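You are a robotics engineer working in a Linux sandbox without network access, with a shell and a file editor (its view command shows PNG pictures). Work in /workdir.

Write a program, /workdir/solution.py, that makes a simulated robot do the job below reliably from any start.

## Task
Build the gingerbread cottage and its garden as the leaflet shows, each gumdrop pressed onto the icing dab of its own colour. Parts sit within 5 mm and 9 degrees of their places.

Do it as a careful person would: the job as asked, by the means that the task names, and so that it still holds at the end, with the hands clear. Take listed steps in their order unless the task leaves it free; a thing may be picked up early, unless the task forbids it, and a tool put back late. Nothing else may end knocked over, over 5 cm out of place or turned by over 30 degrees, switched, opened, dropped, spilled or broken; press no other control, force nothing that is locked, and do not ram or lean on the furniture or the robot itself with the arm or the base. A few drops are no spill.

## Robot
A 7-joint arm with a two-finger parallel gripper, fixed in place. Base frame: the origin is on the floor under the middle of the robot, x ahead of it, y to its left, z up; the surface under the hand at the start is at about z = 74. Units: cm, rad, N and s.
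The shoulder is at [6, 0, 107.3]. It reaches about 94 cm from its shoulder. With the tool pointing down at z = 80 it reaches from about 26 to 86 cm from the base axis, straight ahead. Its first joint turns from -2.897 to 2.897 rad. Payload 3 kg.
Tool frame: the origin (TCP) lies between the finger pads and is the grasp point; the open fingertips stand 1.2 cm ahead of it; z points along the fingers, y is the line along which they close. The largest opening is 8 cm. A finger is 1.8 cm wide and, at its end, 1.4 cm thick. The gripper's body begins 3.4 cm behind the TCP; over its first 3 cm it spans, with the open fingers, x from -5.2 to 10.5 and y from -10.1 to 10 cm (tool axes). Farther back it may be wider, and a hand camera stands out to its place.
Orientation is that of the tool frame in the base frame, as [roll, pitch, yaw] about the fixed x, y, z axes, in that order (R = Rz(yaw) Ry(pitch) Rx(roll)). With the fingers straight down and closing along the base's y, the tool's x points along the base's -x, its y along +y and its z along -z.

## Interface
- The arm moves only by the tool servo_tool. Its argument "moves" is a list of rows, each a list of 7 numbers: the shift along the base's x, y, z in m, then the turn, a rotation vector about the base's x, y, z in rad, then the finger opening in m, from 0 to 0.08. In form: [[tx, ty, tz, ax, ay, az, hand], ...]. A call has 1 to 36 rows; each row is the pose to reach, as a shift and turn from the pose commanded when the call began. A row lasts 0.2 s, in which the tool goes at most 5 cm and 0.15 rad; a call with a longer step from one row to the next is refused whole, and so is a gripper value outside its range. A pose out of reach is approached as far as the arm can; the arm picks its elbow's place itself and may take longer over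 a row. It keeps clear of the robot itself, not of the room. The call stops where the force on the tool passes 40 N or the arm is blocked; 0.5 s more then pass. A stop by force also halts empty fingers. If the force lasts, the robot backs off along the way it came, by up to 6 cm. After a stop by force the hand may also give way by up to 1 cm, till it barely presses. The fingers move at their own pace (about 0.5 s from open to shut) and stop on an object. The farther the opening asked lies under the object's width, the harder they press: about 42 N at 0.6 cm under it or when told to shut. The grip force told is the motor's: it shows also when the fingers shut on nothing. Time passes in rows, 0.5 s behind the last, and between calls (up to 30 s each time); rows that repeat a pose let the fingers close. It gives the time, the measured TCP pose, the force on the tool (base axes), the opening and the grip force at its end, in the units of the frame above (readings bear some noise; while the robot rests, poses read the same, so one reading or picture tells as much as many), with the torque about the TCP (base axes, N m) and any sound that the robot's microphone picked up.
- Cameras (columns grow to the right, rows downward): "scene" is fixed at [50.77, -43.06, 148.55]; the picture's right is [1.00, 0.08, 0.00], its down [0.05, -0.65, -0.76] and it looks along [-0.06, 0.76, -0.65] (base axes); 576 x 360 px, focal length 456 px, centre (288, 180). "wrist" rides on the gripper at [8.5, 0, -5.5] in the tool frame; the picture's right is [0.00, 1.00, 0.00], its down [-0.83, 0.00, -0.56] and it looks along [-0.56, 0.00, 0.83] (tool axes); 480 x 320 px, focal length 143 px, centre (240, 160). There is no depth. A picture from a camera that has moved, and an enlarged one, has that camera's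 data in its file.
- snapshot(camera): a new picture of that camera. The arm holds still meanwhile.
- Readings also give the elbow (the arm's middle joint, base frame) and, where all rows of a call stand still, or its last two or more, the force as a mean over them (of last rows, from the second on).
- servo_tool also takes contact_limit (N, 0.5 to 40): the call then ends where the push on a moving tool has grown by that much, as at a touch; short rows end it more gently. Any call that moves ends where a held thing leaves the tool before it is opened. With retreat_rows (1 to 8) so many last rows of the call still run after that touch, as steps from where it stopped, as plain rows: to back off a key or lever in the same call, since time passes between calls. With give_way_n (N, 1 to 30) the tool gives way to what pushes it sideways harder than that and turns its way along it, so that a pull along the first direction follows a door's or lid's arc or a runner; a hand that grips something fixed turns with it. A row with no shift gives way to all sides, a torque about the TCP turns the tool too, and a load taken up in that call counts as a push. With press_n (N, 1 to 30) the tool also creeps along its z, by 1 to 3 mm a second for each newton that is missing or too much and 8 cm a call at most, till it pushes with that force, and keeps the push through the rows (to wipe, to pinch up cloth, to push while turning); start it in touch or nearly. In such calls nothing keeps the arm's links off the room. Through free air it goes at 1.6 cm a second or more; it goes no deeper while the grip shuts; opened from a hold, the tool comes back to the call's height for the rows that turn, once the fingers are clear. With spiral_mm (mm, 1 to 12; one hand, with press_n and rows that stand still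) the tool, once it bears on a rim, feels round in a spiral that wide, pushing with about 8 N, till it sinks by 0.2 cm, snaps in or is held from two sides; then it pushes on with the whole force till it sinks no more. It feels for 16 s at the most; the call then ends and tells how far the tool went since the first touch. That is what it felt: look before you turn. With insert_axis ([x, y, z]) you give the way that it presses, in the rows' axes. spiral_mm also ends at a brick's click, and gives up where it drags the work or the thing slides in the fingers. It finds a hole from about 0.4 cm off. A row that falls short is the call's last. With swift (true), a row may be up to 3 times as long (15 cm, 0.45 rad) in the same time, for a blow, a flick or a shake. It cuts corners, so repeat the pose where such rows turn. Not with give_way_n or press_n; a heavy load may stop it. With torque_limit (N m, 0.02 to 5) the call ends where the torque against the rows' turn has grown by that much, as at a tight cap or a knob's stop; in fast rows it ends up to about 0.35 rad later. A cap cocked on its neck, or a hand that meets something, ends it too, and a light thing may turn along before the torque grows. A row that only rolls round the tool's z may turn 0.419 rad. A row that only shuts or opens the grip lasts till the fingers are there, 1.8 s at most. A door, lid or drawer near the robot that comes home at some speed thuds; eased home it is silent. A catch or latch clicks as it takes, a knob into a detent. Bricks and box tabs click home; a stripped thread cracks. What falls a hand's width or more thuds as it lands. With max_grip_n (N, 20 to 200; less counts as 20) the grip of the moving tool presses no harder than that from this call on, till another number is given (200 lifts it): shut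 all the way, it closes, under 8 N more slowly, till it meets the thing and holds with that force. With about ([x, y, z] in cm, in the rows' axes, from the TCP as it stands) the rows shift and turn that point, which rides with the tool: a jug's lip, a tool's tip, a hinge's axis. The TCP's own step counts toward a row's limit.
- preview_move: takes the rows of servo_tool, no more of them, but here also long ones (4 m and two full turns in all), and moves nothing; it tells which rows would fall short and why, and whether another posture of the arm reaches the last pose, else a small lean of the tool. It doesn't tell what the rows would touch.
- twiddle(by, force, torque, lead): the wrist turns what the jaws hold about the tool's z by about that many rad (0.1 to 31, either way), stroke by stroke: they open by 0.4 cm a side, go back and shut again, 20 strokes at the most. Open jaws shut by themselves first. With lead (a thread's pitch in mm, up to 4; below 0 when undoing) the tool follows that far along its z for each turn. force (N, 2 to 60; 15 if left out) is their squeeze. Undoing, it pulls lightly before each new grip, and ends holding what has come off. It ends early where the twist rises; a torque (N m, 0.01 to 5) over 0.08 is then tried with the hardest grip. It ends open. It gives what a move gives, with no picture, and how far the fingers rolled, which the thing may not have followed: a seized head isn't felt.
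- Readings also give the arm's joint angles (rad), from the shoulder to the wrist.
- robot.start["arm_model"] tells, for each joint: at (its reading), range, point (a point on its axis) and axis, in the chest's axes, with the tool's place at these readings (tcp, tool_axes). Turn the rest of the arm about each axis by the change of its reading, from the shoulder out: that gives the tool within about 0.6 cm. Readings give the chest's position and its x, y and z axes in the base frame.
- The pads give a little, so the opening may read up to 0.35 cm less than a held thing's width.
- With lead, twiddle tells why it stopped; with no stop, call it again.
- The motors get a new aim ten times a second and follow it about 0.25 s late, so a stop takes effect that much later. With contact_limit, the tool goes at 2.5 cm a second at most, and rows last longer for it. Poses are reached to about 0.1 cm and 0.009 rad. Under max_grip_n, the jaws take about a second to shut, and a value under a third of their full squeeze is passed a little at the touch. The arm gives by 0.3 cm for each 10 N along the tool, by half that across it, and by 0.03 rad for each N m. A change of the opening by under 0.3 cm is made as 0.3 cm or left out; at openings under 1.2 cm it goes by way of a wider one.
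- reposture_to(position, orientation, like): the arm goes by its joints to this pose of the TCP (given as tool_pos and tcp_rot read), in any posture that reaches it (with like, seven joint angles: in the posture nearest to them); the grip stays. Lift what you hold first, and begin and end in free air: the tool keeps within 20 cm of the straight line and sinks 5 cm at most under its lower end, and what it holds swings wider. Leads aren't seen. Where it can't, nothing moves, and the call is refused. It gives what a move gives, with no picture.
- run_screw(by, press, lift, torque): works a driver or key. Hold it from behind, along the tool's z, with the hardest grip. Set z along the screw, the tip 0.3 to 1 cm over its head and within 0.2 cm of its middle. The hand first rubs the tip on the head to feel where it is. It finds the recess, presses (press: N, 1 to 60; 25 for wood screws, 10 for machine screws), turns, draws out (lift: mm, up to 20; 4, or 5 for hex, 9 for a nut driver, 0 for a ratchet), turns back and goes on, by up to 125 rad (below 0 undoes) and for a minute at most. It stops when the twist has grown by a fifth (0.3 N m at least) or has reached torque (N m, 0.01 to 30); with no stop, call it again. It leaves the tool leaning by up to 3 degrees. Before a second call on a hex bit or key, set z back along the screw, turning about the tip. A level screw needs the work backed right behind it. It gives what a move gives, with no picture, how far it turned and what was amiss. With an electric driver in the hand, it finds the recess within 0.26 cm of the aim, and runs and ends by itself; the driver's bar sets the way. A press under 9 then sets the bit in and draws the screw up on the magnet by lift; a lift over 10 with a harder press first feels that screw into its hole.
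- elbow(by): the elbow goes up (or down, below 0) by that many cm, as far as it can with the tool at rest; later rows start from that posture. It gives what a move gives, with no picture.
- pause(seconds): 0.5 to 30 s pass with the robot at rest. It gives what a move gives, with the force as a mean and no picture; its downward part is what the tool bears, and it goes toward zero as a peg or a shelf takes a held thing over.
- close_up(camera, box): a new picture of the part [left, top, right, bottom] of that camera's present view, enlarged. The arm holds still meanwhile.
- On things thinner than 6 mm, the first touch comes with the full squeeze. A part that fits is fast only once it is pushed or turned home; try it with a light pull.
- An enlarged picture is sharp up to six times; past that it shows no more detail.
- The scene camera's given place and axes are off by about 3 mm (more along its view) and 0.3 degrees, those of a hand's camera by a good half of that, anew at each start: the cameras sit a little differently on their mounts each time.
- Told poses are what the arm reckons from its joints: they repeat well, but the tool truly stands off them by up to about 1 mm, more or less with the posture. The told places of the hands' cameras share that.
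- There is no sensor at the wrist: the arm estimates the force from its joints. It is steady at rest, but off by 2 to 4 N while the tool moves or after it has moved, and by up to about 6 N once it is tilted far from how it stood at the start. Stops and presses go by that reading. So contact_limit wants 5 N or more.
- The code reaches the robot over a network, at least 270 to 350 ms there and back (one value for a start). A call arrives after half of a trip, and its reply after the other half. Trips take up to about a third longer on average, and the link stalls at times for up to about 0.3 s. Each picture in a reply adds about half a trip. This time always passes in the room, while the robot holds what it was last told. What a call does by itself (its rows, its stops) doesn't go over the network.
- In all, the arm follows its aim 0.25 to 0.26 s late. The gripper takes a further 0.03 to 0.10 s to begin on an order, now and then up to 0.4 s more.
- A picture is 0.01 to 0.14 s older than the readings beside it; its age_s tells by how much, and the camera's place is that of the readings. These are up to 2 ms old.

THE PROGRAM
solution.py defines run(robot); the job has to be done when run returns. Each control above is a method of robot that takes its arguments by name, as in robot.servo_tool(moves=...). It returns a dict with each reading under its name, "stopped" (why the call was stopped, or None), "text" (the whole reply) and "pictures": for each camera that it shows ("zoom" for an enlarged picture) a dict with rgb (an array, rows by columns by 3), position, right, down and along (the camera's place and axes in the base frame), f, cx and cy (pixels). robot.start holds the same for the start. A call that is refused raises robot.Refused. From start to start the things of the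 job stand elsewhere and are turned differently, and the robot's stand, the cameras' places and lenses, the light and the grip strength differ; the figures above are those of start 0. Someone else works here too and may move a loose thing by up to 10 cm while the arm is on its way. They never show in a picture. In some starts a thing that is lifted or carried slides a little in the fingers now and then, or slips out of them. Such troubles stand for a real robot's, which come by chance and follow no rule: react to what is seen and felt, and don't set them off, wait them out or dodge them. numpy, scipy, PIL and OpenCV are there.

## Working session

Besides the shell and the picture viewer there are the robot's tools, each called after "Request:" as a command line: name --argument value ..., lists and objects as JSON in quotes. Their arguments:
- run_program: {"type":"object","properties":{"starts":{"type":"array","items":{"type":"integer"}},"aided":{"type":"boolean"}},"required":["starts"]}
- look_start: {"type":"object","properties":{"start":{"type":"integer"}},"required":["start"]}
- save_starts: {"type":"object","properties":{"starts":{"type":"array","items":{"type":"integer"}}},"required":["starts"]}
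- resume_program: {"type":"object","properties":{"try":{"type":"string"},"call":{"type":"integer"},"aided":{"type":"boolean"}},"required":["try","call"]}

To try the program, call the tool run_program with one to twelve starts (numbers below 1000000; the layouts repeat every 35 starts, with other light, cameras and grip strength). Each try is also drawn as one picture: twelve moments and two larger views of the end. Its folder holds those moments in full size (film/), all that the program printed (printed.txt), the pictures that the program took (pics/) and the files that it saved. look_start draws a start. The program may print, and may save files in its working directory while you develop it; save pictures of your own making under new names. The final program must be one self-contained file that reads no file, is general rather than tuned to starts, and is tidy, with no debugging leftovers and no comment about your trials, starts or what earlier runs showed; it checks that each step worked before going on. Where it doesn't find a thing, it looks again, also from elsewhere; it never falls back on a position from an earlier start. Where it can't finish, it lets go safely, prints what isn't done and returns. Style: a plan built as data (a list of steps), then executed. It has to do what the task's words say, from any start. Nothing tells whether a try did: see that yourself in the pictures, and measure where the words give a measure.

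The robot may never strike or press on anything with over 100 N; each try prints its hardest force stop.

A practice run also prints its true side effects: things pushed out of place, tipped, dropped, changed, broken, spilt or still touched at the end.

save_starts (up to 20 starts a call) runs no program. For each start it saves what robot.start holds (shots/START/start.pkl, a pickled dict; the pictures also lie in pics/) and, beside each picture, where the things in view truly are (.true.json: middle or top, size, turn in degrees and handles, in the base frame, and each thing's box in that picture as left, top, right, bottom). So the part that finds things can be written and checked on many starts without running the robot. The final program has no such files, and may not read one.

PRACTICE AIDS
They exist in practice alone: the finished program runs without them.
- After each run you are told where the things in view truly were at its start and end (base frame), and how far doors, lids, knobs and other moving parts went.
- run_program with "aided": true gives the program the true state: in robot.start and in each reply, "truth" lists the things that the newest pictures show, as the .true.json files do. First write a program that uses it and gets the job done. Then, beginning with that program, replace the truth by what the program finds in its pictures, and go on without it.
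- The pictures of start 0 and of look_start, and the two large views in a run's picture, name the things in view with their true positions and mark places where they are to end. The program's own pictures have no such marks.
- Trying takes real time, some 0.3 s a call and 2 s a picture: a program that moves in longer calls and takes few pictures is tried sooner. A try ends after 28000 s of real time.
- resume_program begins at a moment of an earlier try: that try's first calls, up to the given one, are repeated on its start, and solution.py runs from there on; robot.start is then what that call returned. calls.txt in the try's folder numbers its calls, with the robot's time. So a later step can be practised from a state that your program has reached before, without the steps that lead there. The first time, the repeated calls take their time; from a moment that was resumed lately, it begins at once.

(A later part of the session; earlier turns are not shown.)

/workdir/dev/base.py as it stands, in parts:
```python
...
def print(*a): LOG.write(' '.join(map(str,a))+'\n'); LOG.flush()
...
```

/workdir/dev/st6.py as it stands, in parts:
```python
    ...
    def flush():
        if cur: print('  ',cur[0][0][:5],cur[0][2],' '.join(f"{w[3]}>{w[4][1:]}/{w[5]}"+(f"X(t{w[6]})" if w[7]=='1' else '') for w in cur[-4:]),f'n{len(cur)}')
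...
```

```bash
cd /workdir; cat dev/x_all.py dev/x_jit.py dev/main.py dev/sum.py dev/calls.py; python3 dev/sum.py 137
```

```text
def _run(robot):
    b=Builder(robot); arm=b.arm; b.survey(); rng=np.random.default_rng(5); out=open('stat.txt','w'); seen=[]
    Z={'wall':[6.35],'window gable':[8.7],'doorway gable':[8.7],'pointed tree':[8.2],'forked tree':[7.2],'door':[4.7,5.0],'fence':[3.0,3.3,3.6]}
    for thing in [t for t in b.things if t.on_edge]:
        try:
            if thing.carrier not in seen: b.locate(thing.carrier); seen.append(thing.carrier)
            cloud=b.around(thing,thing.T); boxes=hand_boxes(1.5)
            opts=sorted(((c+awkwardness([stance(thing)@G],boxes,cloud)+rng.uniform(0,.1),k,G) for k,(c,G) in enumerate(holds([0],Z[thing.name],(np.pi,0),shallow=.2))),key=lambda o:o[0])
            G=next(G for c,k,G in opts if c<3 and not b.strain(stance(thing)@G))
            b.size_up(thing,G)
        except Exception as e: out.write(f'skip {thing.name} {e!r}\n'); continue
        tool=stance(thing)@G; arm.heard=''; line=thing.name[:6].ljust(7)+f'{lean(G):.2f}'
        mouth=shift(*(thing.T@G-tool)[:3,3])@tool
        arm.move(shift(z=3)@mouth,shift(z=2)@mouth,step=1.5)
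        if arm.move(mouth,tool,step=.6,contact_limit=8): arm.move(shift(z=4)@tool); continue
        for n,proc in enumerate(PROCS):
            if n:
                T=shift(z=abs(rng.normal(0,.08)))@tool@shift(*rng.normal(0,[.08,.02,0]))
                arm.opening=proc[0][0]; arm.follow([arm.aim,arm.aim,T,T])
            elif proc[0][0]!=arm.opening: arm.jaws(proc[0][0])
            for s in proc[1:]:
                g=arm.gap; t0=arm.reply['clock']; arm.jaws(*s)
                if 'crash' in arm.heard: break
            line+=f" {g}>{arm.grip_force}/{arm.reply['clock']-t0:.1f}"
            if 'crash' in arm.heard: line+=f' X{n} gap {arm.gap}'; break
        out.write(line+'\n'); out.flush()
        arm.jaws(1.5); arm.move(shift(z=4)@arm.aim,step=1.2)
P1=[(1.5,),(.8,),(.42,.49)]; P0=[(1.5,),(1.0,),(.42,.49)]
"""x_jit.py 'proc*n proc*n' [jitter]: closures with a jittered hand until a break. proc = a>b>c,d ; prefix H homes above first"""
import sys
open('/workdir/solution.py','w').write('''
import numpy as np
from scipy.spatial.transform import Rotation
def run(robot):
    t=[robot.start['clock']]; rng=np.random.default_rng(1); at=np.zeros(3); M=Rotation.from_euler('xyz',robot.start['tcp_rot']).as_matrix()
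    def call(rows):
        r=robot.servo_tool(moves=[[*(np.array(d,float)/100).tolist(),0,0,0,o/100] for d,o in rows]); r['dt']=r['clock']-t[0]; t[0]=r['clock']; return r
    Z=np.zeros(3)
    for item in %r.split():
        proc,n=item.split('*'); out=proc+' '
        home=proc[0]=='H'; proc=proc.lstrip('H')
        for k in range(int(n)):
            to=M@(rng.normal(0,1,3)*[1,.2,1]*%f); steps=proc.split('>'); o=float(steps[0])
            if home and k==0:
                call([(Z,1.5),(Z,1.5),([0,0,1.7],1.5),([0,0,3.5],1.5)]); call([(Z,0)]); call([(Z,o)]); call([([0,0,-z],o) for z in (1,2,2.5,3,3.5,3.5)])
            call([(Z,o),(Z,o),(to-at,o),(to-at,o)]); at=to
            for s in steps[1:]:
                r=call([(Z,float(x)) for x in s.split(',')])
                if 'crash' in r['text']: break
                if s is not steps[-1]: g=r['finger_gap']
            out+=f"{g if len(steps)>2 else ''}>{r['finger_force']}/{r['dt']:.1f} "
            if 'crash' in r['text']: print(out,'X',s,r['finger_gap']); return
        print(out)
'''%(sys.argv[1],float(sys.argv[2]) if len(sys.argv)>2 else 0))

# ---- dev hook
import pickle, traceback, copy, time as _time
_LOG=open('log.txt','w')
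def _f(x):
    if isinstance(x,(np.ndarray,np.floating,float)): return str(np.round(x,3).tolist()).replace(', ',' ')
    return str(x)
class Spy:
    def __init__(s,r): s._r=r; s.start=r.start; s.Refused=r.Refused; s.n=0; s.now=r.start.get('truth',[]); s.rec=[('start',{},s.slim(r.start))]
    def slim(s,rep):
        rep=dict(rep); rep['pictures']={k:{a:b for a,b in p.items() if a!='rgb'} for k,p in rep.get('pictures',{}).items()}; return rep
    def __getattr__(s,k):
        f=getattr(s._r,k)
        def g(**kw):
            rep=f(**kw); s.n+=1; s.rec.append((k,kw,s.slim(rep)))
            if rep.get('truth'): s.now=rep['truth']
            for l in rep['text'].split('\n'):
                if 'heard' in l: log('SOUND',l[-100:])
            if rep.get('stopped'): log('STOP',str(rep['stopped'])[:100],rep['contact_force'])
            return rep
        return g
SPY=None
def log(*a): _LOG.write(f'{SPY.n if SPY else 0} '+' '.join(_f(x) for x in a)+'\n'); _LOG.flush()
Builder.note=lambda self,*a: log(*a)
Scene.note=lambda self,*a: log(*a)
_do=Builder.do
def _do2(self,step):
    log('=== STEP',step.part,'clock',self.arm.reply['clock'])
    SPY.states[SPY.n]=(PLAN_INDEX(step),[(t.name,None if t.carrier is None else self.things.index(t.carrier),t.local) for t in self.things],self.camera.white,self.camera.amend,self.arm.aim,self.arm.opening)
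    return _do(self,step)
PLAN_INDEX=lambda step:[k for k,s in enumerate(PLAN) if s is step][0]
Builder.do=_do2
_run=run
def run(robot):
    global SPY
    SPY=Spy(robot); SPY.states={}
    try: _run(SPY)
    except Exception: log('EXC',traceback.format_exc()[-900:])
    finally:
        log('END clock',SPY.rec[-1][2].get('clock')); pickle.dump((SPY.rec,SPY.states),open('rec.pkl','wb')); pickle.dump(SPY.shots,open('shots.pkl','wb'))
_init=Builder.__init__
def _init2(self,robot):
    _init(self,robot); SPY.b=self; SPY.shots={}
Builder.__init__=_init2
_shoot=Camera.shoot
def _shoot2(self,points):
    v=_shoot(self,points); b=SPY.b
    SPY.shots[SPY.n]=([(t.name,None if t.carrier is None else b.things.index(t.carrier),t.local) for t in b.things],None if b.held is None else b.things.index(b.held),b.hold,self.white,self.amend,b.arm.aim,b.arm.gap)
    return v
Camera.shoot=_shoot2
import sys,glob,re
for d in sorted(glob.glob(f'/workdir/runs/{sys.argv[1]}*')):
    o=d.split('/')[-1]+':'; P=None
    for l in open(d+'/log.txt'):
        w=l.split()
        if len(w)<2 or not w[0].isdigit(): continue
        n=w[0]
        if w[1]=='===': o+=f' |{n} '+''.join(x[:3] for x in w[3:w.index('clock')][:1])+' '
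        elif w[1]=='stage': o+=('s' if w[2]=='None' else 'S')+(f'{float(w[3]):.2f}'[1:] if float(w[3])>.15 else '')
        elif w[1]=='entry': o+='e'
        elif w[1]=='slid': o+=f'~{float(w[3]):.1f}'
        elif w[1]=='pinch': o+='P' if float(w[2])>.52 else ''
        elif w[1]=='gauge': o+=('G' if w[2]!='None' else '')+(f'g{float(w[3]):.2f}' if abs(float(w[3]))>.1 else '')
        elif w[1]=='sight' and w[2]=='False': o+='B'
        elif w[1]=='inspect':
            if float(w[2])>.22 or float(w[3])>.06: o+=f'({float(w[2]):.2f} r{float(w[3]):.2f})'
        elif w[1]=='trouble': o+=f'<{n} '+' '.join(w[2:])[:70].replace('the ','')+'>'
        elif w[1]=='SOUND': o+=f'!' if 'snap' in l else f'<{n} {l.strip().split("SOUND")[1][-40:]}>'
        elif w[1]=='press': P=l
        elif w[1]=='STOP' and 'as much as was asked' not in l: o+=f'<{n} STOP {l.split(":")[1][:32] if ":" in l else l[:50]}>'
        elif w[1]=='EXC': o+=' EXC '+[x for x in open(d+'/log.txt').read().split('EXC')[1].split('\n') if x.strip()][-2][-80:]
        elif w[1]=='END': o+=f' END {n}'
    p=open(d+'/printed.txt').read().strip()
    print(o+('\n   PRINTED: '+p[-300:] if p else ''))
import pickle,glob,sys,numpy as np
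d=glob.glob(f'/workdir/runs/{sys.argv[1]}*')[0]; a,b=map(int,sys.argv[2].split('-')); key=sys.argv[3] if len(sys.argv)>3 else None
rec,_=pickle.load(open(d+'/rec.pkl','rb')); L=[l for l in open(d+'/log.txt') if l.split() and l.split()[0].isdigit()]; last=None
for n in range(a,min(b+1,len(rec))):
    k,kw,r=rec[n]
    if k!='close_up': print(n,f"{len(kw.get('moves',[]))}r",'lim' if 'contact_limit' in kw else '',round(kw.get('moves',[[0]*7])[-1][6]*100,2),'t',r.get('clock'),r.get('tool_pos'),r.get('contact_force'),r.get('finger_gap'),r.get('finger_force'))
    if key:
        T=[(t['centre'],t['yaw'],t.get('tilt')) for t in r.get('truth',[]) if key in t['name']]
        if T!=last and T: print('      truth',*T); last=T
    for l in L:
        if int(l.split()[0])==n: print('    #',l.strip()[len(str(n)):][:150])
137_start161: |17 wal es |46 wal es |75 win es |98 doo es |120 doo Gg0.16eS.36<150 door doesn't go into its place>es |195 roo es.33 |216 roo es |235 waf es(0.32 r0.01) |255 for es |285 poi es |308 fen es |337 fen es |367 red es.41(0.27 r0.02)<399 red gumdrop doesn't snap on>es! |430 yel eS! |460 gre es! |490 pur es! END 518
137_start163: |19 wal es |49 wal es |78 win es |100 doo <110  heard: crash><112 fingers missed doorway gable> END 114
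   PRINTED: Stopped because something broke. Not done: doorway gable, door, roof, roof, wafer, forked tree, pointed tree, fence, fence, red gumdrop, yellow gumdrop, green gumdrop, purple gumdrop.
137_start164: |19 wal g0.11es |49 wal es |80 win es |103 doo es |127 doo <142 STOP  the held thing left the tool; t><145 door has slipped out of fingers><154 door isn't where it should be><163 door isn't where it should be><170 door isn't where it should be><177 door isn't where it should be><184 door isn't where it should be> END 186
   PRINTED: Stopped because the door isn't where it should be. Not done: door, roof, roof, wafer, forked tree, pointed tree, fence, fence, red gumdrop, yellow gumdrop, green gumdrop, purple gumdrop.
137_start165: |17 wal es |46 wal es |75 win <85  heard: crash><87 fingers missed window gable> END 89
   PRINTED: Stopped because something broke. Not done: window gable, doorway gable, door, roof, roof, wafer, forked tree, pointed tree, fence, fence, red gumdrop, yellow gumdrop, green gumdrop, purple gumdrop.
137_start166: |17 wal es |50 wal es |81 win es |107 doo ees |132 doo es |166 roo ~0.4~0.4es |189 roo <195 roof has been moved>ees |221 waf es |242 for es |274 poi <286 STOP  the held thing left the tool; t><286 pointed tree has slipped out of fingers>eS.12<310 pointed tree doesn't go into its place>ees |358 fen es |387 fen <399 STOP  the held thing left the tool; t><399 fence has slipped out of fingers>g0.14es |433 red es! |460 yel ~0.2~0.2es! |489 gre eS.25! |517 pur eS! END 547
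137_start179: |17 wal es |47 wal es |79 win es |104 doo es |126 doo es |159 roo es |180 roo es |202 waf es |224 for es |253 poi es |276 fen es |305 fen es |338 red es.16! |365 yel es! |393 gre es! |420 pur eS! END 447
137_start181: |19 wal es |48 wal es |77 win es |99 doo es |121 doo es |156 roo ees |180 roo es |199 waf es |219 for es |248 poi es |271 fen es<297 fence doesn't go into its place>g0.11es |337 fen es |367 red es! |393 yel es! |421 gre es! |450 pur eS! END 477
137_start182: |19 wal es |49 wal es |80 win es |103 doo es |125 doo es |162 roo es |182 roo es |201 waf <206 wafer has been moved>es |226 for es |255 poi es |277 fen es |306 fen es |335 red eS! |361 yel es! |388 gre es! |414 pur es! END 444
137_start184: |17 wal es |47 wal es |78 win es |101 doo es |123 doo g0.27es.32<152 door doesn't go into its place>es |195 roo es |214 roo es |234 waf es |256 for es<282 forked tree doesn't go into its place><297 forked tree isn't where it should be><306 forked tree isn't where it should be><313 forked tree isn't where it should be><320 forked tree isn't where it should be><327 forked tree isn't where it should be> END 329
   PRINTED: Stopped because the forked tree isn't where it should be. Not done: forked tree, pointed tree, fence, fence, red gumdrop, yellow gumdrop, green gumdrop, purple gumdrop.
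137_start185: |21 wal es |51 wal es |82 win es |105 doo es |127 doo es |160 roo es |179 roo ~0.5~0.5es |199 waf <206 wafer has been moved>es |226 for es |258 poi es |280 fen es |311 fen es |341 red eS! |367 yel es! |392 gre es! |419 pur es! END 448
137_start187: |19 wal es |49 wal es |80 win es |105 doo es |127 doo es |159 roo es |179 roo es |199 waf <208 fingers met something beside wafer>es |230 for es |259 poi ~0.3e~0.3es |284 fen es |315 fen es |347 red es! |373 yel ~0.1es! |401 gre es! |430 pur es! END 459
137_start190: |19 wal es |49 wal es |79 win es |101 doo es |126 doo es |156 roo es |175 roo ~0.4~0.4es |195 waf es |214 for es |243 poi es |265 fen es |294 fen <305  heard: crash><307 fingers missed fence> END 309
   PRINTED: Stopped because something broke. Not done: fence, red gumdrop, yellow gumdrop, green gumdrop, purple gumdrop.
```

```bash
cd /workdir; cat dev/x_air.py | head -40; ls runs | awk -F_ '{print $1}' | sort -u | tr '\n' ' '; for d in runs/0[01]* runs/02*; do s=$(head -c 420 $d/printed.txt 2>/dev/null); [ -n "$s" ] && echo "== $d: $s"; done | head -c 9000
```

```text
def _run(robot):
    def go(*ops,dz=0.):
        t0=go.t; r=robot.servo_tool(moves=[[0,0,dz*(k+1)/100,0,0,0,o/100] for k,o in enumerate(ops)]); go.t=r['clock']
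        return f"{r['finger_gap']:.2f}"[1:]+('' if go.t-t0<1.15+.2*len(ops) else f'*{go.t-t0:.1f}')
    go.t=0
    for pre,asks in (((1.5,1.0),(.72,.7,.68,.65,.48,.44,.4,.35,.31)),((1.5,1.1),(.8,.7,.5,.4)),((1.5,),(.9,.72,.7,.68,.64,.6,.5)),((1.5,.8),(.5,.44,.4,.35,.31,.28,.2)),((1.5,.6),(.3,.28,.2,.1,0.))):
        for dz in (0,.05):
            o=f'{pre} dz{dz}: '
            for a in asks:
                o+=f'{a}:'
                for rep in range(2):
                    go(0.); [go(p) for p in pre]; o+=go(a,dz=dz*(-1)**rep)+' '
                o+='| '
            print(o)
003 004 005 006 007 008 009 010 011 012 013 014 015 016 017 018 019 020 021 022 023 024 025 026 027 028 029 030 031 032 033 034 035 036 037 038 039 040 041 042 043 044 045 046 047 048 049 050 051 052 053 054 055 056 057 058 059 060 061 062 063 064 065 066 067 068 069 070 071 072 073 074 075 076 077 078 079 080 081 082 083 084 085 086 087 088 089 090 091 092 093 094 095 096 097 098 099 100 101 102 103 104 105 106 107 108 109 110 111 112 113 114 115 116 117 118 119 120 121 122 123 124 125 126 127 128 129 130 131 132 133 134 135 136 137 138 139 140 141 142 143 144 145 146 == runs/003_start3: 2.57 times; it has an f, cx and cy of its own (360, 576, 3)
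5.14 times; it has an f, cx and cy of its own (360, 576, 3)
5.14 times; it has an f, cx and cy of its own (360, 576, 3)
5.14 times; it has an f, cx and cy of its own (360, 576, 3)
5.14 times; it has an f, cx and cy of its own (360, 576, 3)
2.40 times; it has an f, cx and cy of its own (360, 576, 3)
4.24 times; it has an f, cx and cy of its own (360, 576, 3)
== runs/004_start3: [{'name': 'iced cake board', 'centre': [48.3, 31.2, 75.1], 'size': [29.0, 24.0, 2.2], 'yaw': 54.0, 'tilt': 0, 'foot_top_z': [74.0, 76.2]}, {'name': 'gingerbread side wall', 'centre': [31.5, 45.2, 78.2], 'size': [12.8, 0.6, 6.9], 'yaw': 45.0, 'tilt': 0, 'foot_top_z': [74.8, 81.7]}]
move 7 err [-0.01  0.01 -0.02] [-0.0052  0.0013  0.0006] None [-0.5, 0.0, -2.5] 8.02 0.0 t 2.2 1.39
clock: 2.2
tool_pos: [44.99, 20.01, 10
== runs/005_start20: move 7 err [ 0.03 -0.01 -0.01] [ 0.0009  0.0018 -0.0013] None [0.5, 0.8, 0.6] 2.18 0.1 t 2.2 1.49
3.90 times; it has an f, cx and cy of its own 0.55
move 3 err [-0.01 -0.02 -0.01] [ 0.0015 -0.0004 -0.0013] None [0.1, -0.3, -0.8] 2.18 0.1 t 4.5 1.3
move 1 err [-0.01 -0.02  0.02] [ 0.0015 -0.0004 -0.0013] None [0.2, -0.2, -0.5] 2.18 0.1 t 5.5 0.74
move 1 err [-0.01  0.09  0.02] [-0.0069 -0.0001 -0.0013] None [0.6, -0.7
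```

```bash
cd /workdir; for f in x_grip x_weak x_bend x_bend2 x_whip x_frag; do echo "#### $f"; head -c 1500 dev/$f.py; done; ls -lt --time-style=+%d-%H:%M dev/x_*.py | awk '{print $6,$7}' | tr '\n' ' '
```

```text
#### x_grip

SEQ=[(1.0,a) for a in (.44,.42,.40,.38) for _ in range(5)]+[(1.1,a) for a in (.5,.46,.42) for _ in range(5)]
def _run(robot):
    b=Builder(robot); arm=b.arm; tr=robot.start['truth']
    for name,z in (('doorway gable',8.7),):
        t=[t for t in tr if name in t['name']][0]
        T=shift(*t['centre'][:2],74.8)@rot(z=np.radians(t['yaw']))
        opts=[T@shift(0,0,z)@hand_down(h,tl)@shift(z=-.3) for tl in (0.15,-.15,.3,-.3) for h in (0,np.pi)]
        tool=[o for o in opts if not b.strain(o)][0]
        arm.move(shift(z=max(0,100-arm.aim[2,3]))@arm.aim); up=shift(z=100-tool[2,3])@tool
        arm.follow(arm.arc(arm.aim,up,arm.solve(up),0)); arm.move(shift(z=3)@tool); arm.heard=''
        last=None
        for n,v in enumerate(SEQ):
            if v!=last: print(); print(v,end=': '); last=v
            if n%5<3: arm.jaws(1.5); arm.move(shift(z=3)@tool,step=1.5); arm.jaws(0.); arm.jaws(1.5); arm.move(shift(z=1)@tool,tool,step=1.)
            else: arm.jaws(1.8)
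            g0=arm.jaws(v[0]); t0=arm.reply['clock']; arm.jaws(v[1]); print(f"{g0:.2f}>{arm.gap:.2f}/{arm.grip_force:.1f}/{arm.reply['clock']-t0:.1f}",end=' ')
            if 'crash' in arm.heard: print('BROKE'); break
        arm.jaws(2); arm.move(shift(z=4)@tool,step=1.5)
#### x_weak

def _run(robot):
    b=Builder(robot); arm=b.arm; b.survey(); rng=np.random.default_rng(int(robot.start['tool_pos'][0]*100)+SEED)
    out=open('stat.txt','w'); seen=[]; queue=list(LIST if isinstance(LIST,list) else LIST[min(LIST,key=lambda k:abs(k-b.board.T[1,3]))])
    BASE={'wall':dict(z=6.35,t=.6),'window gable':dict(z=8.7),'doorway gable':dict(z=8.7),'pointed tree':dict(z=8.2),'forked tree':dict(z=7.2),'door':dict(z=4.7),'fence':dict(z=3.6)}
    def parse(thing,a):
        o=dict(x=0,t=0,o=1.5,m=1.0,a=.43,h=np.pi,w=0,r=0,y=0,k=0,b=0,d=.1,u=0,g=0,p=0,n=REPS); o.update(BASE[thing.name]); o.update({w[0]:float(w[1:]) for w in a.split(',')})
        return o,holds([o['x']],[o['z']+o['u']],(o['h'],),[o['t']])[0][1]
    def bench(thing):
        try:
            ov=None if thing.carrier in seen else b.locate(thing.carrier); seen.append(thing.carrier); cloud=b.around(thing,thing.T)
            def one(T): return b.strain(T)+awkwardness([T],hand_boxes(1.5),cloud)
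            G=parse(thing,queue[0])[1]
            thing.T=thing.T@min(ways_round(thing),key=lambda turn: one(stance(thing)@turn@G))
            b.size_up(thing,G,ov)
        except Exception as e: out.write(f'skip {thing.name} {e}\n'); return
        tool=stance(thing)@G; arm.heard=''
        arm.move(shift(z=3)@tool,shift(z=2)@tool,step=1.5)
        if arm.move(tool,step=.6,contact_limit=8): arm.move(shift(z=4)@tool); return
        P=stance(thing); X=False; first=True
        while queue and not X:
          a=queue.p#### x_bend
import sys
from rp import *
d,rec,st=load('031_start106')
n,sq,D=int(sys.argv[1]),float(sys.argv[2]),sys.argv[3]
open('/workdir/solution.py','w').write(f'''
import numpy as np
ROWS={rec[242][1]['moves']}
U=np.array([.707,-.707,0]);V=np.array([.707,.707,0])
def run(robot):
    a=robot.servo_tool(moves=ROWS[:{n}]); p0=np.array(a['tool_pos'])
    last=None
    for k in range(30):
        a=robot.servo_tool(moves=[[*map(float,({D})*.0003),0,0,0,{sq}/100]]*3); e=np.array(a['tool_pos'])-p0; f=np.array(a['contact_force'])
        s=f"{{e@U:.2f}} {{e@V:.2f}}"
        if s!=last: print(k,s,f"r{{a['tcp_rot'][0]}} F {{f@U:.1f}} {{f@V:.1f}} {{f[2]:.1f}} g {{a['finger_gap']}} {{a['finger_force']}}",end=' | ')
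        last=s
        if 'crash' in a['text']: print('CRASH',k,s); break
''')
#### x_bend2

def _run(robot):
    b=Builder(robot); b.survey(); arm=b.arm
    for k,z in ((8,8.1),(10,3.2),(11,4.1),(4,4.6),(0,6.45),(1,7.15)):
        step=PLAN[k]; GRIPS[step.part]=by_faces([0],[z])
        thing=next(t for t in b.things if t.name==step.part and not t.placed)
        try:
            goal=b.take(thing,step,[]); way=step.way(thing.shape,goal); b.hover(goal,way); b.seat(goal,way)
        except Trouble as t:
            print(step.part,t); b.recover(); continue
        D=(b.board.T@goal)[:3,1]; p0=arm.tool[:3,3].copy(); f0=arm.force.copy(); last=None; arm.heard=''; o=f'{step.part} {z}: '
        for n in range(28):
            T=shift(*D*.035)@arm.aim; arm.follow([T,T])
            s=f'{(arm.tool[:3,3]-p0)@D:.2f}'
            if s!=last or 'crash' in arm.heard: o+=f'{s} F{(arm.force-f0)@D:.1f} g{arm.gap} {arm.reply["finger_force"]} | '
            last=s
            if 'crash' in arm.heard: o+='CRASH'; break
        else:
            arm.move(shift(*-D*.035*28)@arm.aim,step=.2)
        print(o)
        b.let_go(); thing.placed=True; thing.carrier,thing.local=b.board,goal
#### x_whip

FROM=[1.1]*24
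VARS=[('fence',[2.8,-2.8],3.65),('fence',[0],3.75),('door',[0],4.75)]
def _run(robot):
    b=Builder(robot); arm=b.arm; b.survey(); used=[]
    for k,(name,xs,z) in enumerate(VARS):
        thing=[t for t in b.things if t.name==name and t not in used][0]; used.append(thing)
        try:
            b.locate(thing.carrier); bx=hand_boxes(1.5); cl=b.around(thing,thing.T)
            opts=sorted(((awkwardness([thing.T@G],bx,cl),i,G) for i,(c,G) in enumerate(holds(xs,[z],(np.pi,0)))),key=lambda o:o[:2])
            c,_,G=next(o for o in opts if not b.strain(thing.T@o[2]))
            if c>3: print(name,'no room'); continue
            arm.jaws(0.); arm.jaws(1.5)
            b.travel(shift(z=3.5)@stance(thing)@G); view=b.camera.shoot(thing.cloud)
            if not b.refit(thing,[view],.7,IN_RACK,.6): print(name,'not seen'); continue
            tool0=stance(thing)@G; mouth=shift(*(thing.T@G-tool0)[:3,3])@tool0
            arm.move(shift(z=3)@mouth,shift(z=2)@mouth,step=1.5)
            if arm.move(mouth,tool0,step=.6,contact_limit=8): print(name,'met'); arm.move(shift(z=4)@arm.aim); continue
        except Trouble as e: print(name,e); continue
        arm.heard=''; out=[]
        for n,s in enumerate([1.0]*12):
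            tool=tool0@shift(y=(.06*(-1)**n if k==1 else 0))
            if n: arm.jaws(1.5); arm.move(shift(z=3)@tool0,step=1.5); arm.jaws(0.); arm.jaws(1.5); arm.move(shift(z=1)@tool,tool,step=1.)
            g0=arm.jaws(s); t0=arm.reply['clock']; arm.jaws#### x_frag
import sys
open('/workdir/solution.py','w').write('''
def run(robot):
    t=[robot.start['clock']]; out=open('stat.txt','w'); sign=[1]
    def go(s):
        kw={}; n=1; dz=0
        if 'g' in s: s,g=s.split('g'); kw['max_grip_n']=float(g)
        if 'n' in s: s,g=s.split('n'); n=int(g)
        if 'z' in s: s,g=s.split('z'); sign[0]*=-1; dz=float(g)*sign[0]
        v=[float(x) for x in s.split(',')]*n
        r=robot.servo_tool(moves=[[0,0,dz/100*(k+1)/len(v),0,0,0,o/100] for k,o in enumerate(v)],**kw)
        dt=r['clock']-t[0]; t[0]=r['clock']
        return r['finger_gap'],r['finger_force'],dt,'crash' in r['text']
    out.write(str(go('.43'))+'\\n')
    for proc in %r.split():
        out.write(proc.ljust(16))
        for k in range(%d):
            for s in proc.split('>'): g,f,dt,x=go(s)
            out.write(f" {f:.0f}/{dt:.1f}"+('' if .55<g<.63 else f'({g})'))
        out.write('\\n'); out.flush()
'''%(sys.argv[1],int(sys.argv[2])))
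30-01:22 dev/x_all.py 30-00:20 dev/x_jit.py 30-00:01 dev/x_seq.py 29-22:24 dev/x_frag.py 29-22:11 dev/x_weak.py 29-21:36 dev/x_probe.py 29-20:39 dev/x_fence.py 29-18:32 dev/x_stat2.py 29-17:34 dev/x_stat.py 29-17:26 dev/x_scan.py 29-16:21 dev/x_touch.py 29-15:48 dev/x_miss2.py 29-13:54 dev/x_replay2.py 29-13:49 dev/x_replay.py 29-13:39 dev/x_drift.py 29-12:32 dev/x_whip.py 29-12:15 dev/x_grip.py 29-11:50 dev/x_air.py 29-09:36 dev/x_rack.py 29-09:22 dev/x_push.py 29-08:33 dev/x_miss.py 29-07:27 dev/x_bend2.py 29-07:25 dev/x_bend.py 29-05:59 dev/x_press.py 
```

```bash
cd /workdir; for d in runs/11[0-9]* runs/12* runs/13[0-689]* runs/14[0-5]*; do s=$(head -c 330 $d/printed.txt 2>/dev/null | tr '\n' ';'); [ -n "$s" ] && echo "== ${d#runs/}: $s"; done | grep -v 'Stopped because' | head -c 9000; ls runs/146_start182
```

```text
== 112_start146: 1.5:1.5/0.1/1.1 0.8:0.82/0.1/1.3 .43:0.61/7.7/1.7 | 1.5:1.5/0.1/1.3 0.8:0.82/0.1/1.2 .43:0.75/20.7/1.6X | 
== 113_start146: 1.5:1.5/0.1/1.1 1.0:0.99/0.1/1.3 .4320.0:0.65/24.3/1.3X | 
== 115_start182: x.4,z.2: y-0.01 0.59/8.3 | x-.3,z.1: y-0.02 0.41/0.0X | 
== 116_start185: x.4,z.2: y0.05 0.61/5.3 | x-.3,z.1: y0.01 0.42/0.1X | 
== 117_start187: x.4,z.2: y-0.06 0.6/6.7 | x-.3,z.1: y-0.06 0.6/6.4 | z0: y-0.06 0.6/6.4 | z0: y-0.05 0.6/6.2 | 
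== 118_start181: x.4,z.2: y-0.05 0.74/18.7X | 
== 121_start182: 0:0.0/8.3 1.5:1.51/1.2 1.0:1.0/1.0 0.66:0.59/1.5 0.28:0.32/1.4 1.5:1.51/1.2 1.0:1.03/1.2 0.66:0.62/1.2 0.34:0.43/1.5 1.5:1.51/1.2 1.0:1.03/1.2 0.6:0.57/1.4 0.2:0.14/1.4 ;0:0.0/1.5 1.5:1.51/1.2 0.7:0.59/1.2 0.38:0.35/1.2 1.5:1.46/1.0 0.7:0.73/1.2 0.3:0.24/1.3 1.5:1.54/1.2 0.9:0.86/1.4 0.5:0.51/1.2 1.5:1.51/1.2 0.85:0.84/1.2 0.52:
== 121_start185: 0:0.0/8.5 1.5:1.48/1.3 1.0:0.99/1.0 0.66:0.61/1.6 0.28:0.19/2.0 1.5:1.48/1.3 1.0:0.99/1.3 0.66:0.68/1.5 0.34:0.3/1.5 1.5:1.52/1.3 1.0:1.03/1.2 0.6:0.57/1.2 0.2:0.19/1.5 ;0:0.0/1.1 1.5:1.48/1.2 0.7:0.61/1.2 0.38:0.38/1.5 1.5:1.48/1.2 0.7:0.8/1.3 0.3:0.3/1.3 1.5:1.48/1.2 0.9:0.99/1.3 0.5:0.57/1.2 1.5:1.44/1.2 0.85:0.91/1.3 0.52:0.
== 132_start179: (2.5,) 2.47 0.1 [-0.3, 0.1, 1.4] [21.85, 69.31, 76.15] 417.4 ;(2.1,) 2.06 0.0 [0.6, -1.3, 0.4] [21.86, 69.3, 76.2] 419.0 ;(2.5,) 2.47 0.1 [0.6, -1.3, 0.3] [21.86, 69.3, 76.2] 420.5 ;(1.9,) 1.87 0.1 [0.6, -1.3, 0.3] [21.86, 69.3, 76.2] 421.8 ;(1.9, 1.9, 1.9) 1.87 0.1 [0.6, -1.3, 0.4] [21.86, 69.3, 76.2] 423.2 ;(2.5,) 2.47 0.1 [0.
== 133_start179: (1.44, 1.53) 1.92 3.7 [-2.0, 0.3, 4.7] [21.72, 69.82, 77.22] 417.1 CRASH;(1.53, 1.53, 1.53) 1.58 0.2 [-2.1, 1.2, 10.1] [21.76, 69.82, 77.17] 418.7 ;
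== 134_start179: (2.5,) 2.47 0.6 [-0.3, 0.1, 1.3] [21.85, 69.31, 76.15] 416.9 ;(1.44, 1.53) 1.66 7.5 [0.4, -0.3, 0.3] [21.86, 69.28, 76.18] 418.6 ;(1.53, 1.53, 1.53) 1.66 7.9 [0.5, -0.3, 0.2] [21.86, 69.28, 76.18] 420.1 ;
== 135_start179: (2.05,) 2.35 2.1 [-2.0, 0.1, 5.5] [21.72, 69.82, 77.19] 417.1 CRASH;(1.44, 1.53) 1.46 0.0 [-3.1, 0.6, 10.9] [21.76, 69.77, 77.14] 418.5 ;(1.53, 1.53, 1.53) 1.46 0.0 [-3.0, 0.6, 10.9] [21.76, 69.77, 77.14] 420.0 ;
== 136_start179: 2.1 76.73:0.1/0.3(g2.06) 76.63:0.1/0.3(g2.06) 76.54:0.0/0.5(g2.06) 76.45:0.1/0.7(g2.06) 76.36:0.2/0.6(g2.06) 76.25:0.0/-0.1(g2.06) 76.15:0.0/-0.7(g2.06) 76.13:0.0/1.5(g2.06) 76.13:0.0/4.4(g2.04);2.5 76.73:0.0/0.1 76.61:0.0/0.3 76.51:0.0/0.2 76.42:0.0/0.2 76.32:0.1/0.2 76.23:0.0/0.2 76.15:0.0/0.2 76.13:0.1/2.5;2.8 76.73:0.0/-0.1(
== 138_start163: 1.5:1.52/0.1/1.3 1.0:1.0/0.0/1.0 .42,.49:0.67/22.0/1.6X 1.5:1.48/0.1/1.3 1.0:0.96/0.0/1.1 .42,.49:0.52/0.0/1.4 1.5:1.52/0.0/1.2 1.0:1.04/0.1/1.0 .42,.49:0.44/0.1/1.2 1.5:1.55/0.0/1.1 1.0:1.04/0.0/1.2 .42,.49:0.48/0.1/1.4 ;
== 139_start165: 1.5:1.5/0.1/1.1 1.0:0.99/0.1/1.0 .42,.49:0.41/0.1/1.2X 1.5:1.5/0.0/1.0 1.0:0.99/0.1/1.0 .42,.49:0.41/0.0/1.2 1.5:1.5/0.0/1.2 1.0:0.99/0.1/1.2 .42,.49:0.41/0.0/1.4 1.5:1.5/0.1/1.2 1.0:0.99/0.1/1.2 .42,.49:0.41/0.1/1.4 ;
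== 140_start190: 1.5:1.5/0.1/1.2 1.0:1.01/0.0/1.2 .42,.49:0.59/4.6/1.4 1.5:1.5/0.1/1.2 1.0:1.01/0.1/1.2 .42,.49:0.59/5.2/1.2 1.5:1.5/0.0/1.4 1.0:1.01/0.0/1.0 .42,.49:0.73/22.1/1.2X 1.5:1.5/0.0/1.2 1.0:1.01/0.1/1.2 .42,.49:0.66/22.1/1.5 ;
== 141_start165: (1.0,)-1.0:0.99/0.1 (0.42, 0.49):0.41/0.0X (1.5,):1.5/0.1 (1.0,):0.99/0.0 (0.42, 0.49):0.41/0.1 (1.5,):1.5/0.0 (1.0,):0.99/0.0 (0.42, 0.49):0.41/0.1 (1.5,):1.5/0.0 (1.0,):0.99/0.0 (1.0,)1.0:0.99/0.1 (0.42, 0.49):0.41/0.1 (1.5,):1.5/0.1 (1.0,):0.99/0.2 (0.42, 0.49):0.41/0.0 (1.5,):1.5/0.1 (1.0,):0.99/0.0 (0.42, 0.49):0.41/0.0 (1.
== 142_start163: (1.0,)-1.0:1.0/0.2 (0.42, 0.49):0.59/4.6 (1.5,):1.52/0.1 (1.0,):1.0/0.1 (0.42, 0.49):0.59/5.1 (1.5,):1.52/0.0 (1.0,):1.0/0.1 (0.42, 0.49):0.59/5.1 (1.5,):1.52/0.0 (1.0,):1.0/0.0 (1.0,)1.0:1.0/0.0 (0.42, 0.49):0.67/21.7X (1.5,):1.48/0.0 (1.0,):0.96/0.1 (0.42, 0.49):0.52/0.1 (1.5,):1.52/0.1 (1.0,):1.0/0.1 (0.42, 0.49):0.44/0.0 (1.
== 143_start165: 1.5>.8>.42,.49 0.8>5.0/1.8 0.8>5.1/2.0 0.8>5.8/1.4 0.8>5.5/1.8 0.8>5.7/1.5 0.8>5.3/1.8 0.8>5.7/1.8 0.8>5.2/1.4 ;H1.5>1.0>.47 0.99>0.1/1.2  X .47 0.41;
== 144_start163: 1.5>.8>.42,.49 0.81>4.7/1.8 0.81>5.2/1.7 0.81>3.9/1.4 0.81>5.0/1.9 0.81>4.6/1.7 0.81>5.2/1.8 0.81>4.8/1.8 0.81>4.7/1.9 ;H1.5>1.0>.47 1.0>23.1/1.4  X .47 0.59;
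calls.txt
film
film.png
log.txt
pics
printed.txt
rec.pkl
shots.pkl
solution.py
stat.txt
```

```bash
cd /workdir; python3 dev/calls.py 137_start182 80-92; python3 dev/calls.py 137_start165 76-86; python3 dev/calls.py 137_start190 298-306; cat runs/146_start182/stat.txt
```

```text
    #  refit board 0.983 [-0.027 -0.018 0.023] [-0.001 -0.0 -0.001]
    #  examine 0.956 [0.111 -0.041 0.028] [0.005 -0.003 -0.002]
    #  inspect 0.121 0.006
    #  === STEP window gable clock 162.6
81 15r  1.5 t 166.9 [17.43, 63.37, 96.26] [1.2, -2.9, -0.5] 1.51 0.0
    #  spot big rack 0.79 [0.0 0.0 -0.0]
    #  refit big rack 0.84 [0.02 0.003 0.001] [-0.0 -0.0 0.011]
    #  choose window gable 0.0 [0.0 -0.0 9.0] -0.0 1.0
83 1r  0.0 t 168.8 [17.44, 63.36, 96.24] [1.3, -2.9, -0.6] 0.0 33.2
84 1r  1.5 t 170.0 [17.44, 63.37, 96.24] [1.3, -2.9, -0.6] 1.51 0.0
85 17r  1.5 t 174.2 [22.39, 63.06, 87.26] [1.9, -1.0, 0.1] 1.51 0.2
    #  refit window gable 0.978 [-0.04 -0.024 0.01] [-0.0 0.001 -0.001]
87 2r  1.5 t 175.8 [22.48, 63.06, 85.81] [1.7, -0.2, -0.1] 1.51 0.1
88 5r lim 1.5 t 177.6 [22.49, 63.03, 83.8] [1.3, -1.4, 1.4] 1.51 0.0
89 1r  1.0 t 178.6 [22.5, 63.04, 83.81] [1.6, -1.9, 0.7] 1.0 0.0
90 2r  0.49 t 179.8 [22.5, 63.03, 83.81] [1.6, -2.0, 0.8] 0.59 9.0
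    #  gripped 0.59 9.0
    #  off [0.016 -0.016 0.004] [0.002 0.004 0.002]
92 4r  0.49 t 181.8 [22.47, 63.06, 87.27] [0.9, 0.5, -0.8] 0.59 8.2
76 10r  1.5 t 153.5 [33.41, 70.06, 96.15] [-0.3, 0.5, -0.4] 1.5 0.1
    #  spot big rack 0.776 [0.0 0.0 0.0]
    #  refit big rack 0.765 [-0.025 0.0 -0.0] [-0.0 0.0 0.012]
    #  choose window gable 0.0 [0.0 -0.0 9.0] -0.0 1.0
78 1r  0.0 t 155.6 [33.43, 70.05, 96.16] [-0.2, 0.5, -0.3] 0.0 20.5
79 1r  1.5 t 156.9 [33.43, 70.05, 96.16] [-0.3, 0.6, -0.3] 1.5 0.0
80 18r  1.5 t 161.3 [25.88, 73.33, 87.27] [-0.6, -0.3, 0.7] 1.5 0.1
    #  refit window gable 0.97 [-0.087 0.075 0.005] [0.001 0.0 -0.001]
82 2r  1.5 t 163.3 [26.04, 73.31, 85.85] [-1.2, 0.1, 0.3] 1.5 0.1
83 5r lim 1.5 t 165.1 [25.99, 73.31, 83.8] [-0.6, -0.4, 0.2] 1.5 0.0
84 1r  1.0 t 166.3 [25.98, 73.31, 83.82] [-0.4, -0.4, 0.3] 0.99 0.0
85 2r  0.49 t 167.6 [25.98, 73.31, 83.8] [-0.5, -0.4, 0.0] 0.41 0.0
    #  SOUND heard: crash
    #  gripped 0.41 0.0
86 1r  1.5 t 168.6 [25.98, 73.31, 83.81] [-0.5, -0.4, 0.2] 1.5 0.0
298 1r  1.5 t 607.3 [58.54, 27.65, 97.1] [0.8, 2.3, 0.6] 1.5 0.0
299 36r  1.5 t 615.3 [59.65, 34.0, 87.06] [0.7, 0.5, -1.0] 1.5 0.0
300 13r  1.5 t 618.9 [59.81, 36.33, 81.49] [2.8, -0.6, -0.4] 1.5 0.0
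    #  refit fence 1.0 [0.026 0.025 -0.002] [0.001 -0.0 -0.001]
302 2r  1.5 t 620.5 [59.87, 36.28, 80.05] [3.0, 1.4, -1.1] 1.5 0.1
303 5r lim 1.5 t 622.3 [59.85, 36.35, 78.06] [0.0, 0.9, -0.6] 1.5 0.1
304 1r  1.0 t 623.5 [59.86, 36.37, 78.04] [0.3, 1.1, -1.9] 1.01 0.0
305 2r  0.49 t 625.1 [59.85, 36.37, 78.03] [0.2, 1.1, -1.8] 0.73 21.1
    #  SOUND heard: crash
    #  gripped 0.73 21.1
306 1r  1.5 t 626.3 [59.85, 36.37, 78.03] [0.3, 1.3, -2.1] 1.54 0.1
wall   0.60 0.81>8.6/1.8 0.81>9.2/1.4 0.81>8.8/1.8 0.81>8.4/2.0 0.81>5.8/1.4
wall   0.60 0.81>0.1/1.8 X0 gap 0.41
window 0.15 0.81>0.1/1.4 X0 gap 0.38
doorwa 0.15 0.81>8.7/1.8 0.81>9.5/1.6 0.81>8.6/1.7 0.81>8.3/1.8 0.81>11.5/1.4
forked 0.15 0.81>9.0/1.8 0.81>21.0/2.1 X1 gap 0.68
pointe 0.00 0.81>11.0/1.4 0.78>5.2/2.4 X1 gap 0.59
door   0.75 0.81>8.0/1.8 0.76>41.0/2.0 X1 gap 0.51
fence  0.75 0.81>8.8/1.8 0.81>8.9/1.7 0.81>8.6/1.6 0.78>10.5/1.4 0.81>9.8/1.4
fence  0.00 0.81>8.8/1.4 0.81>9.1/1.7 0.81>9.0/1.8 0.81>8.9/1.8 0.81>9.3/1.8
```

```bash
cd /workdir; cat > solution.py <<'E'
def run(robot):
    t=[robot.start['clock']]
    def go(*v,**kw):
        r=robot.servo_tool(moves=[[0,0,0,0,0,0,o/100] for o in v],**kw); dt=r['clock']-t[0]; t[0]=r['clock']
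        print(v,kw,r['finger_gap'],r['finger_force'],round(dt,1),'CRASH' if 'crash' in r['text'] else '',r['stopped'])
        return 'crash' in r['text']
    for a in (.43,.37,.31,.25,.19,.13,.07,0,0):
        if go(a): break
E
```

```text
(no output)
```

Request:
resume_program --try "137_start182" --call 92 --aided true

```text
start 182: the program ran to its end; ended at 183 s after 1 calls; force stops 0; side effects: gb gable1 broken; bit~0/0 is still touched; picture: runs/147_start182/film.png
truly, at the start (base frame, cm): iced cake board middle [42.8, 43.3, 75.1], turned -51.0 degrees; gingerbread side wall middle [24.8, 60.1, 78.2], turned 39.0 degrees; doorway gable middle [20.1, 66.0, 79.7], turned 39.0 degrees; gingerbread roof panel middle [-1.6, 68.9, 75.0], turned -123.0 degrees; gingerbread fence middle [67.7, 30.5, 76.9], turned 41.0 degrees; gingerbread side wall middle [27.2, 57.1, 78.2], turned 39.0 degrees; window gable middle [22.4, 63.0, 79.7], turned 39.0 degrees; gingerbread roof panel middle [13.4, 79.7, 75.0], turned -24.0 degrees; gingerbread fence middle [70.1, 27.8, 76.9], turned 41.0 degrees; forked tree half middle [77.2, 19.6, 78.8], turned 41.0 degrees; pointed tree half middle [74.8, 22.4, 79.1], turned 41.0 degrees; red gingerbread door middle [72.5, 25.1, 77.3], turned 41.0 degrees; wafer roll middle [77.1, 8.7, 74.7], turned 158.0 degrees; red gumdrop middle [69.1, 3.1, 75.0], turned -178.0 degrees; yellow gumdrop middle [37.1, 25.6, 75.0], turned -160.0 degrees; green gumdrop middle [56.9, 13.6, 75.5], turned -89.0 degrees
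truly, at the end (base frame, cm): iced cake board middle [42.8, 43.3, 75.1], turned -51.0 degrees; gingerbread side wall middle [45.4, 45.7, 78.4], turned -141.0 degrees; doorway gable middle [20.1, 66.0, 79.7], turned 39.0 degrees; gingerbread roof panel middle [-1.6, 68.9, 75.0], turned -123.0 degrees; gingerbread fence middle [67.7, 30.5, 76.9], turned 41.0 degrees; gingerbread side wall middle [40.1, 52.3, 78.4], turned 39.0 degrees; window gable middle [3.9, -2018.8, -5995.1], turned 39.0 degrees; gingerbread roof panel middle [13.4, 79.7, 75.0], turned -24.0 degrees; gingerbread fence middle [70.1, 27.8, 76.9], turned 41.0 degrees; forked tree half middle [77.2, 19.6, 78.8], turned 41.0 degrees; pointed tree half middle [74.8, 22.4, 79.1], turned 41.0 degrees; red gingerbread door middle [72.5, 25.1, 77.3], turned 41.0 degrees; wafer roll middle [77.1, 8.7, 74.7], turned 158.0 degrees; red gumdrop middle [69.1, 3.1, 75.0], turned -178.0 degrees; yellow gumdrop middle [37.1, 25.6, 75.0], turned -160.0 degrees; green gumdrop middle [56.9, 13.6, 75.5], turned -89.0 degrees
(0.43,) {} 0.41 0.0 1.0 CRASH stopped in row 1: the held thing left the tool; the commanded pose is now the measured one
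```

```bash
cd /workdir; cat > solution.py <<'E'
def run(robot):
    t=[robot.start['clock']]
    def go(*v,**kw):
        r=robot.servo_tool(moves=[[0,0,0,0,0,0,o/100] for o in v],**kw); dt=r['clock']-t[0]; t[0]=r['clock']
        print(v,kw,r['finger_gap'],r['finger_force'],round(dt,1),'CRASH' if 'crash' in r['text'] else '',r['stopped'])
        return 'crash' in r['text']
    go(0,max_grip_n=20) or go(0,0,0) or go(0,0,0,max_grip_n=25) or go(0,0,0,max_grip_n=30) or go(0,0,0,max_grip_n=200)
E
```

```text
(no output)
```

Request:
resume_program --try "137_start182" --call 92 --aided true

```text
start 182: the program ran to its end; ended at 183 s after 1 calls; force stops 0; side effects: gb gable1 broken; bit~0/0 is still touched; picture: runs/148_start182/film.png
truly, at the start (base frame, cm): iced cake board middle [42.8, 43.3, 75.1], turned -51.0 degrees; gingerbread side wall middle [24.8, 60.1, 78.2], turned 39.0 degrees; doorway gable middle [20.1, 66.0, 79.7], turned 39.0 degrees; gingerbread roof panel middle [-1.6, 68.9, 75.0], turned -123.0 degrees; gingerbread fence middle [67.7, 30.5, 76.9], turned 41.0 degrees; gingerbread side wall middle [27.2, 57.1, 78.2], turned 39.0 degrees; window gable middle [22.4, 63.0, 79.7], turned 39.0 degrees; gingerbread roof panel middle [13.4, 79.7, 75.0], turned -24.0 degrees; gingerbread fence middle [70.1, 27.8, 76.9], turned 41.0 degrees; forked tree half middle [77.2, 19.6, 78.8], turned 41.0 degrees; pointed tree half middle [74.8, 22.4, 79.1], turned 41.0 degrees; red gingerbread door middle [72.5, 25.1, 77.3], turned 41.0 degrees; wafer roll middle [77.1, 8.7, 74.7], turned 158.0 degrees; red gumdrop middle [69.1, 3.1, 75.0], turned -178.0 degrees; yellow gumdrop middle [37.1, 25.6, 75.0], turned -160.0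 degrees; green gumdrop middle [56.9, 13.6, 75.5], turned -89.0 degrees
truly, at the end (base frame, cm): iced cake board middle [42.8, 43.3, 75.1], turned -51.0 degrees; gingerbread side wall middle [45.4, 45.7, 78.4], turned -141.0 degrees; doorway gable middle [20.1, 66.0, 79.7], turned 39.0 degrees; gingerbread roof panel middle [-1.6, 68.9, 75.0], turned -123.0 degrees; gingerbread fence middle [67.7, 30.5, 76.9], turned 41.0 degrees; gingerbread side wall middle [40.1, 52.3, 78.4], turned 39.0 degrees; window gable middle [3.9, -2018.8, -5995.1], turned 39.0 degrees; gingerbread roof panel middle [13.4, 79.7, 75.0], turned -24.0 degrees; gingerbread fence middle [70.1, 27.8, 76.9], turned 41.0 degrees; forked tree half middle [77.2, 19.6, 78.8], turned 41.0 degrees; pointed tree half middle [74.8, 22.4, 79.1], turned 41.0 degrees; red gingerbread door middle [72.5, 25.1, 77.3], turned 41.0 degrees; wafer roll middle [77.1, 8.7, 74.7], turned 158.0 degrees; red gumdrop middle [69.1, 3.1, 75.0], turned -178.0 degrees; yellow gumdrop middle [37.1, 25.6, 75.0], turned -160.0 degrees; green gumdrop middle [56.9, 13.6, 75.5], turned -89.0 degrees
(0,) {'max_grip_n': 20} 0.0 8.1 1.0 CRASH stopped in row 1: the held thing left the tool; the commanded pose is now the measured one
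```

```bash
cd /workdir; cat > solution.py <<'E'
import numpy as np
def run(robot):
    t=[0]; out=open('stat.txt','w')
    def go(*v,**kw):
        r=robot.servo_tool(moves=[[0,0,0,0,0,0,o/100] for o in v],**kw); dt=r['clock']-t[0]; t[0]=r['clock']
        return r['finger_gap'],r['finger_force'],round(dt,1)
    for pre in ((1.5,),(1.5,1.0),(1.5,1.2),(1.3,),(1.3,.9),(1.7,.9)):
        for a in np.arange(.34,.71,.03):
            h=go(0.)
            p=[go(x) for x in pre]
            out.write(repr((pre,round(float(a),2),h,p,go(float(a))))+'\n'); out.flush()
E
```

```text
(no output)
```

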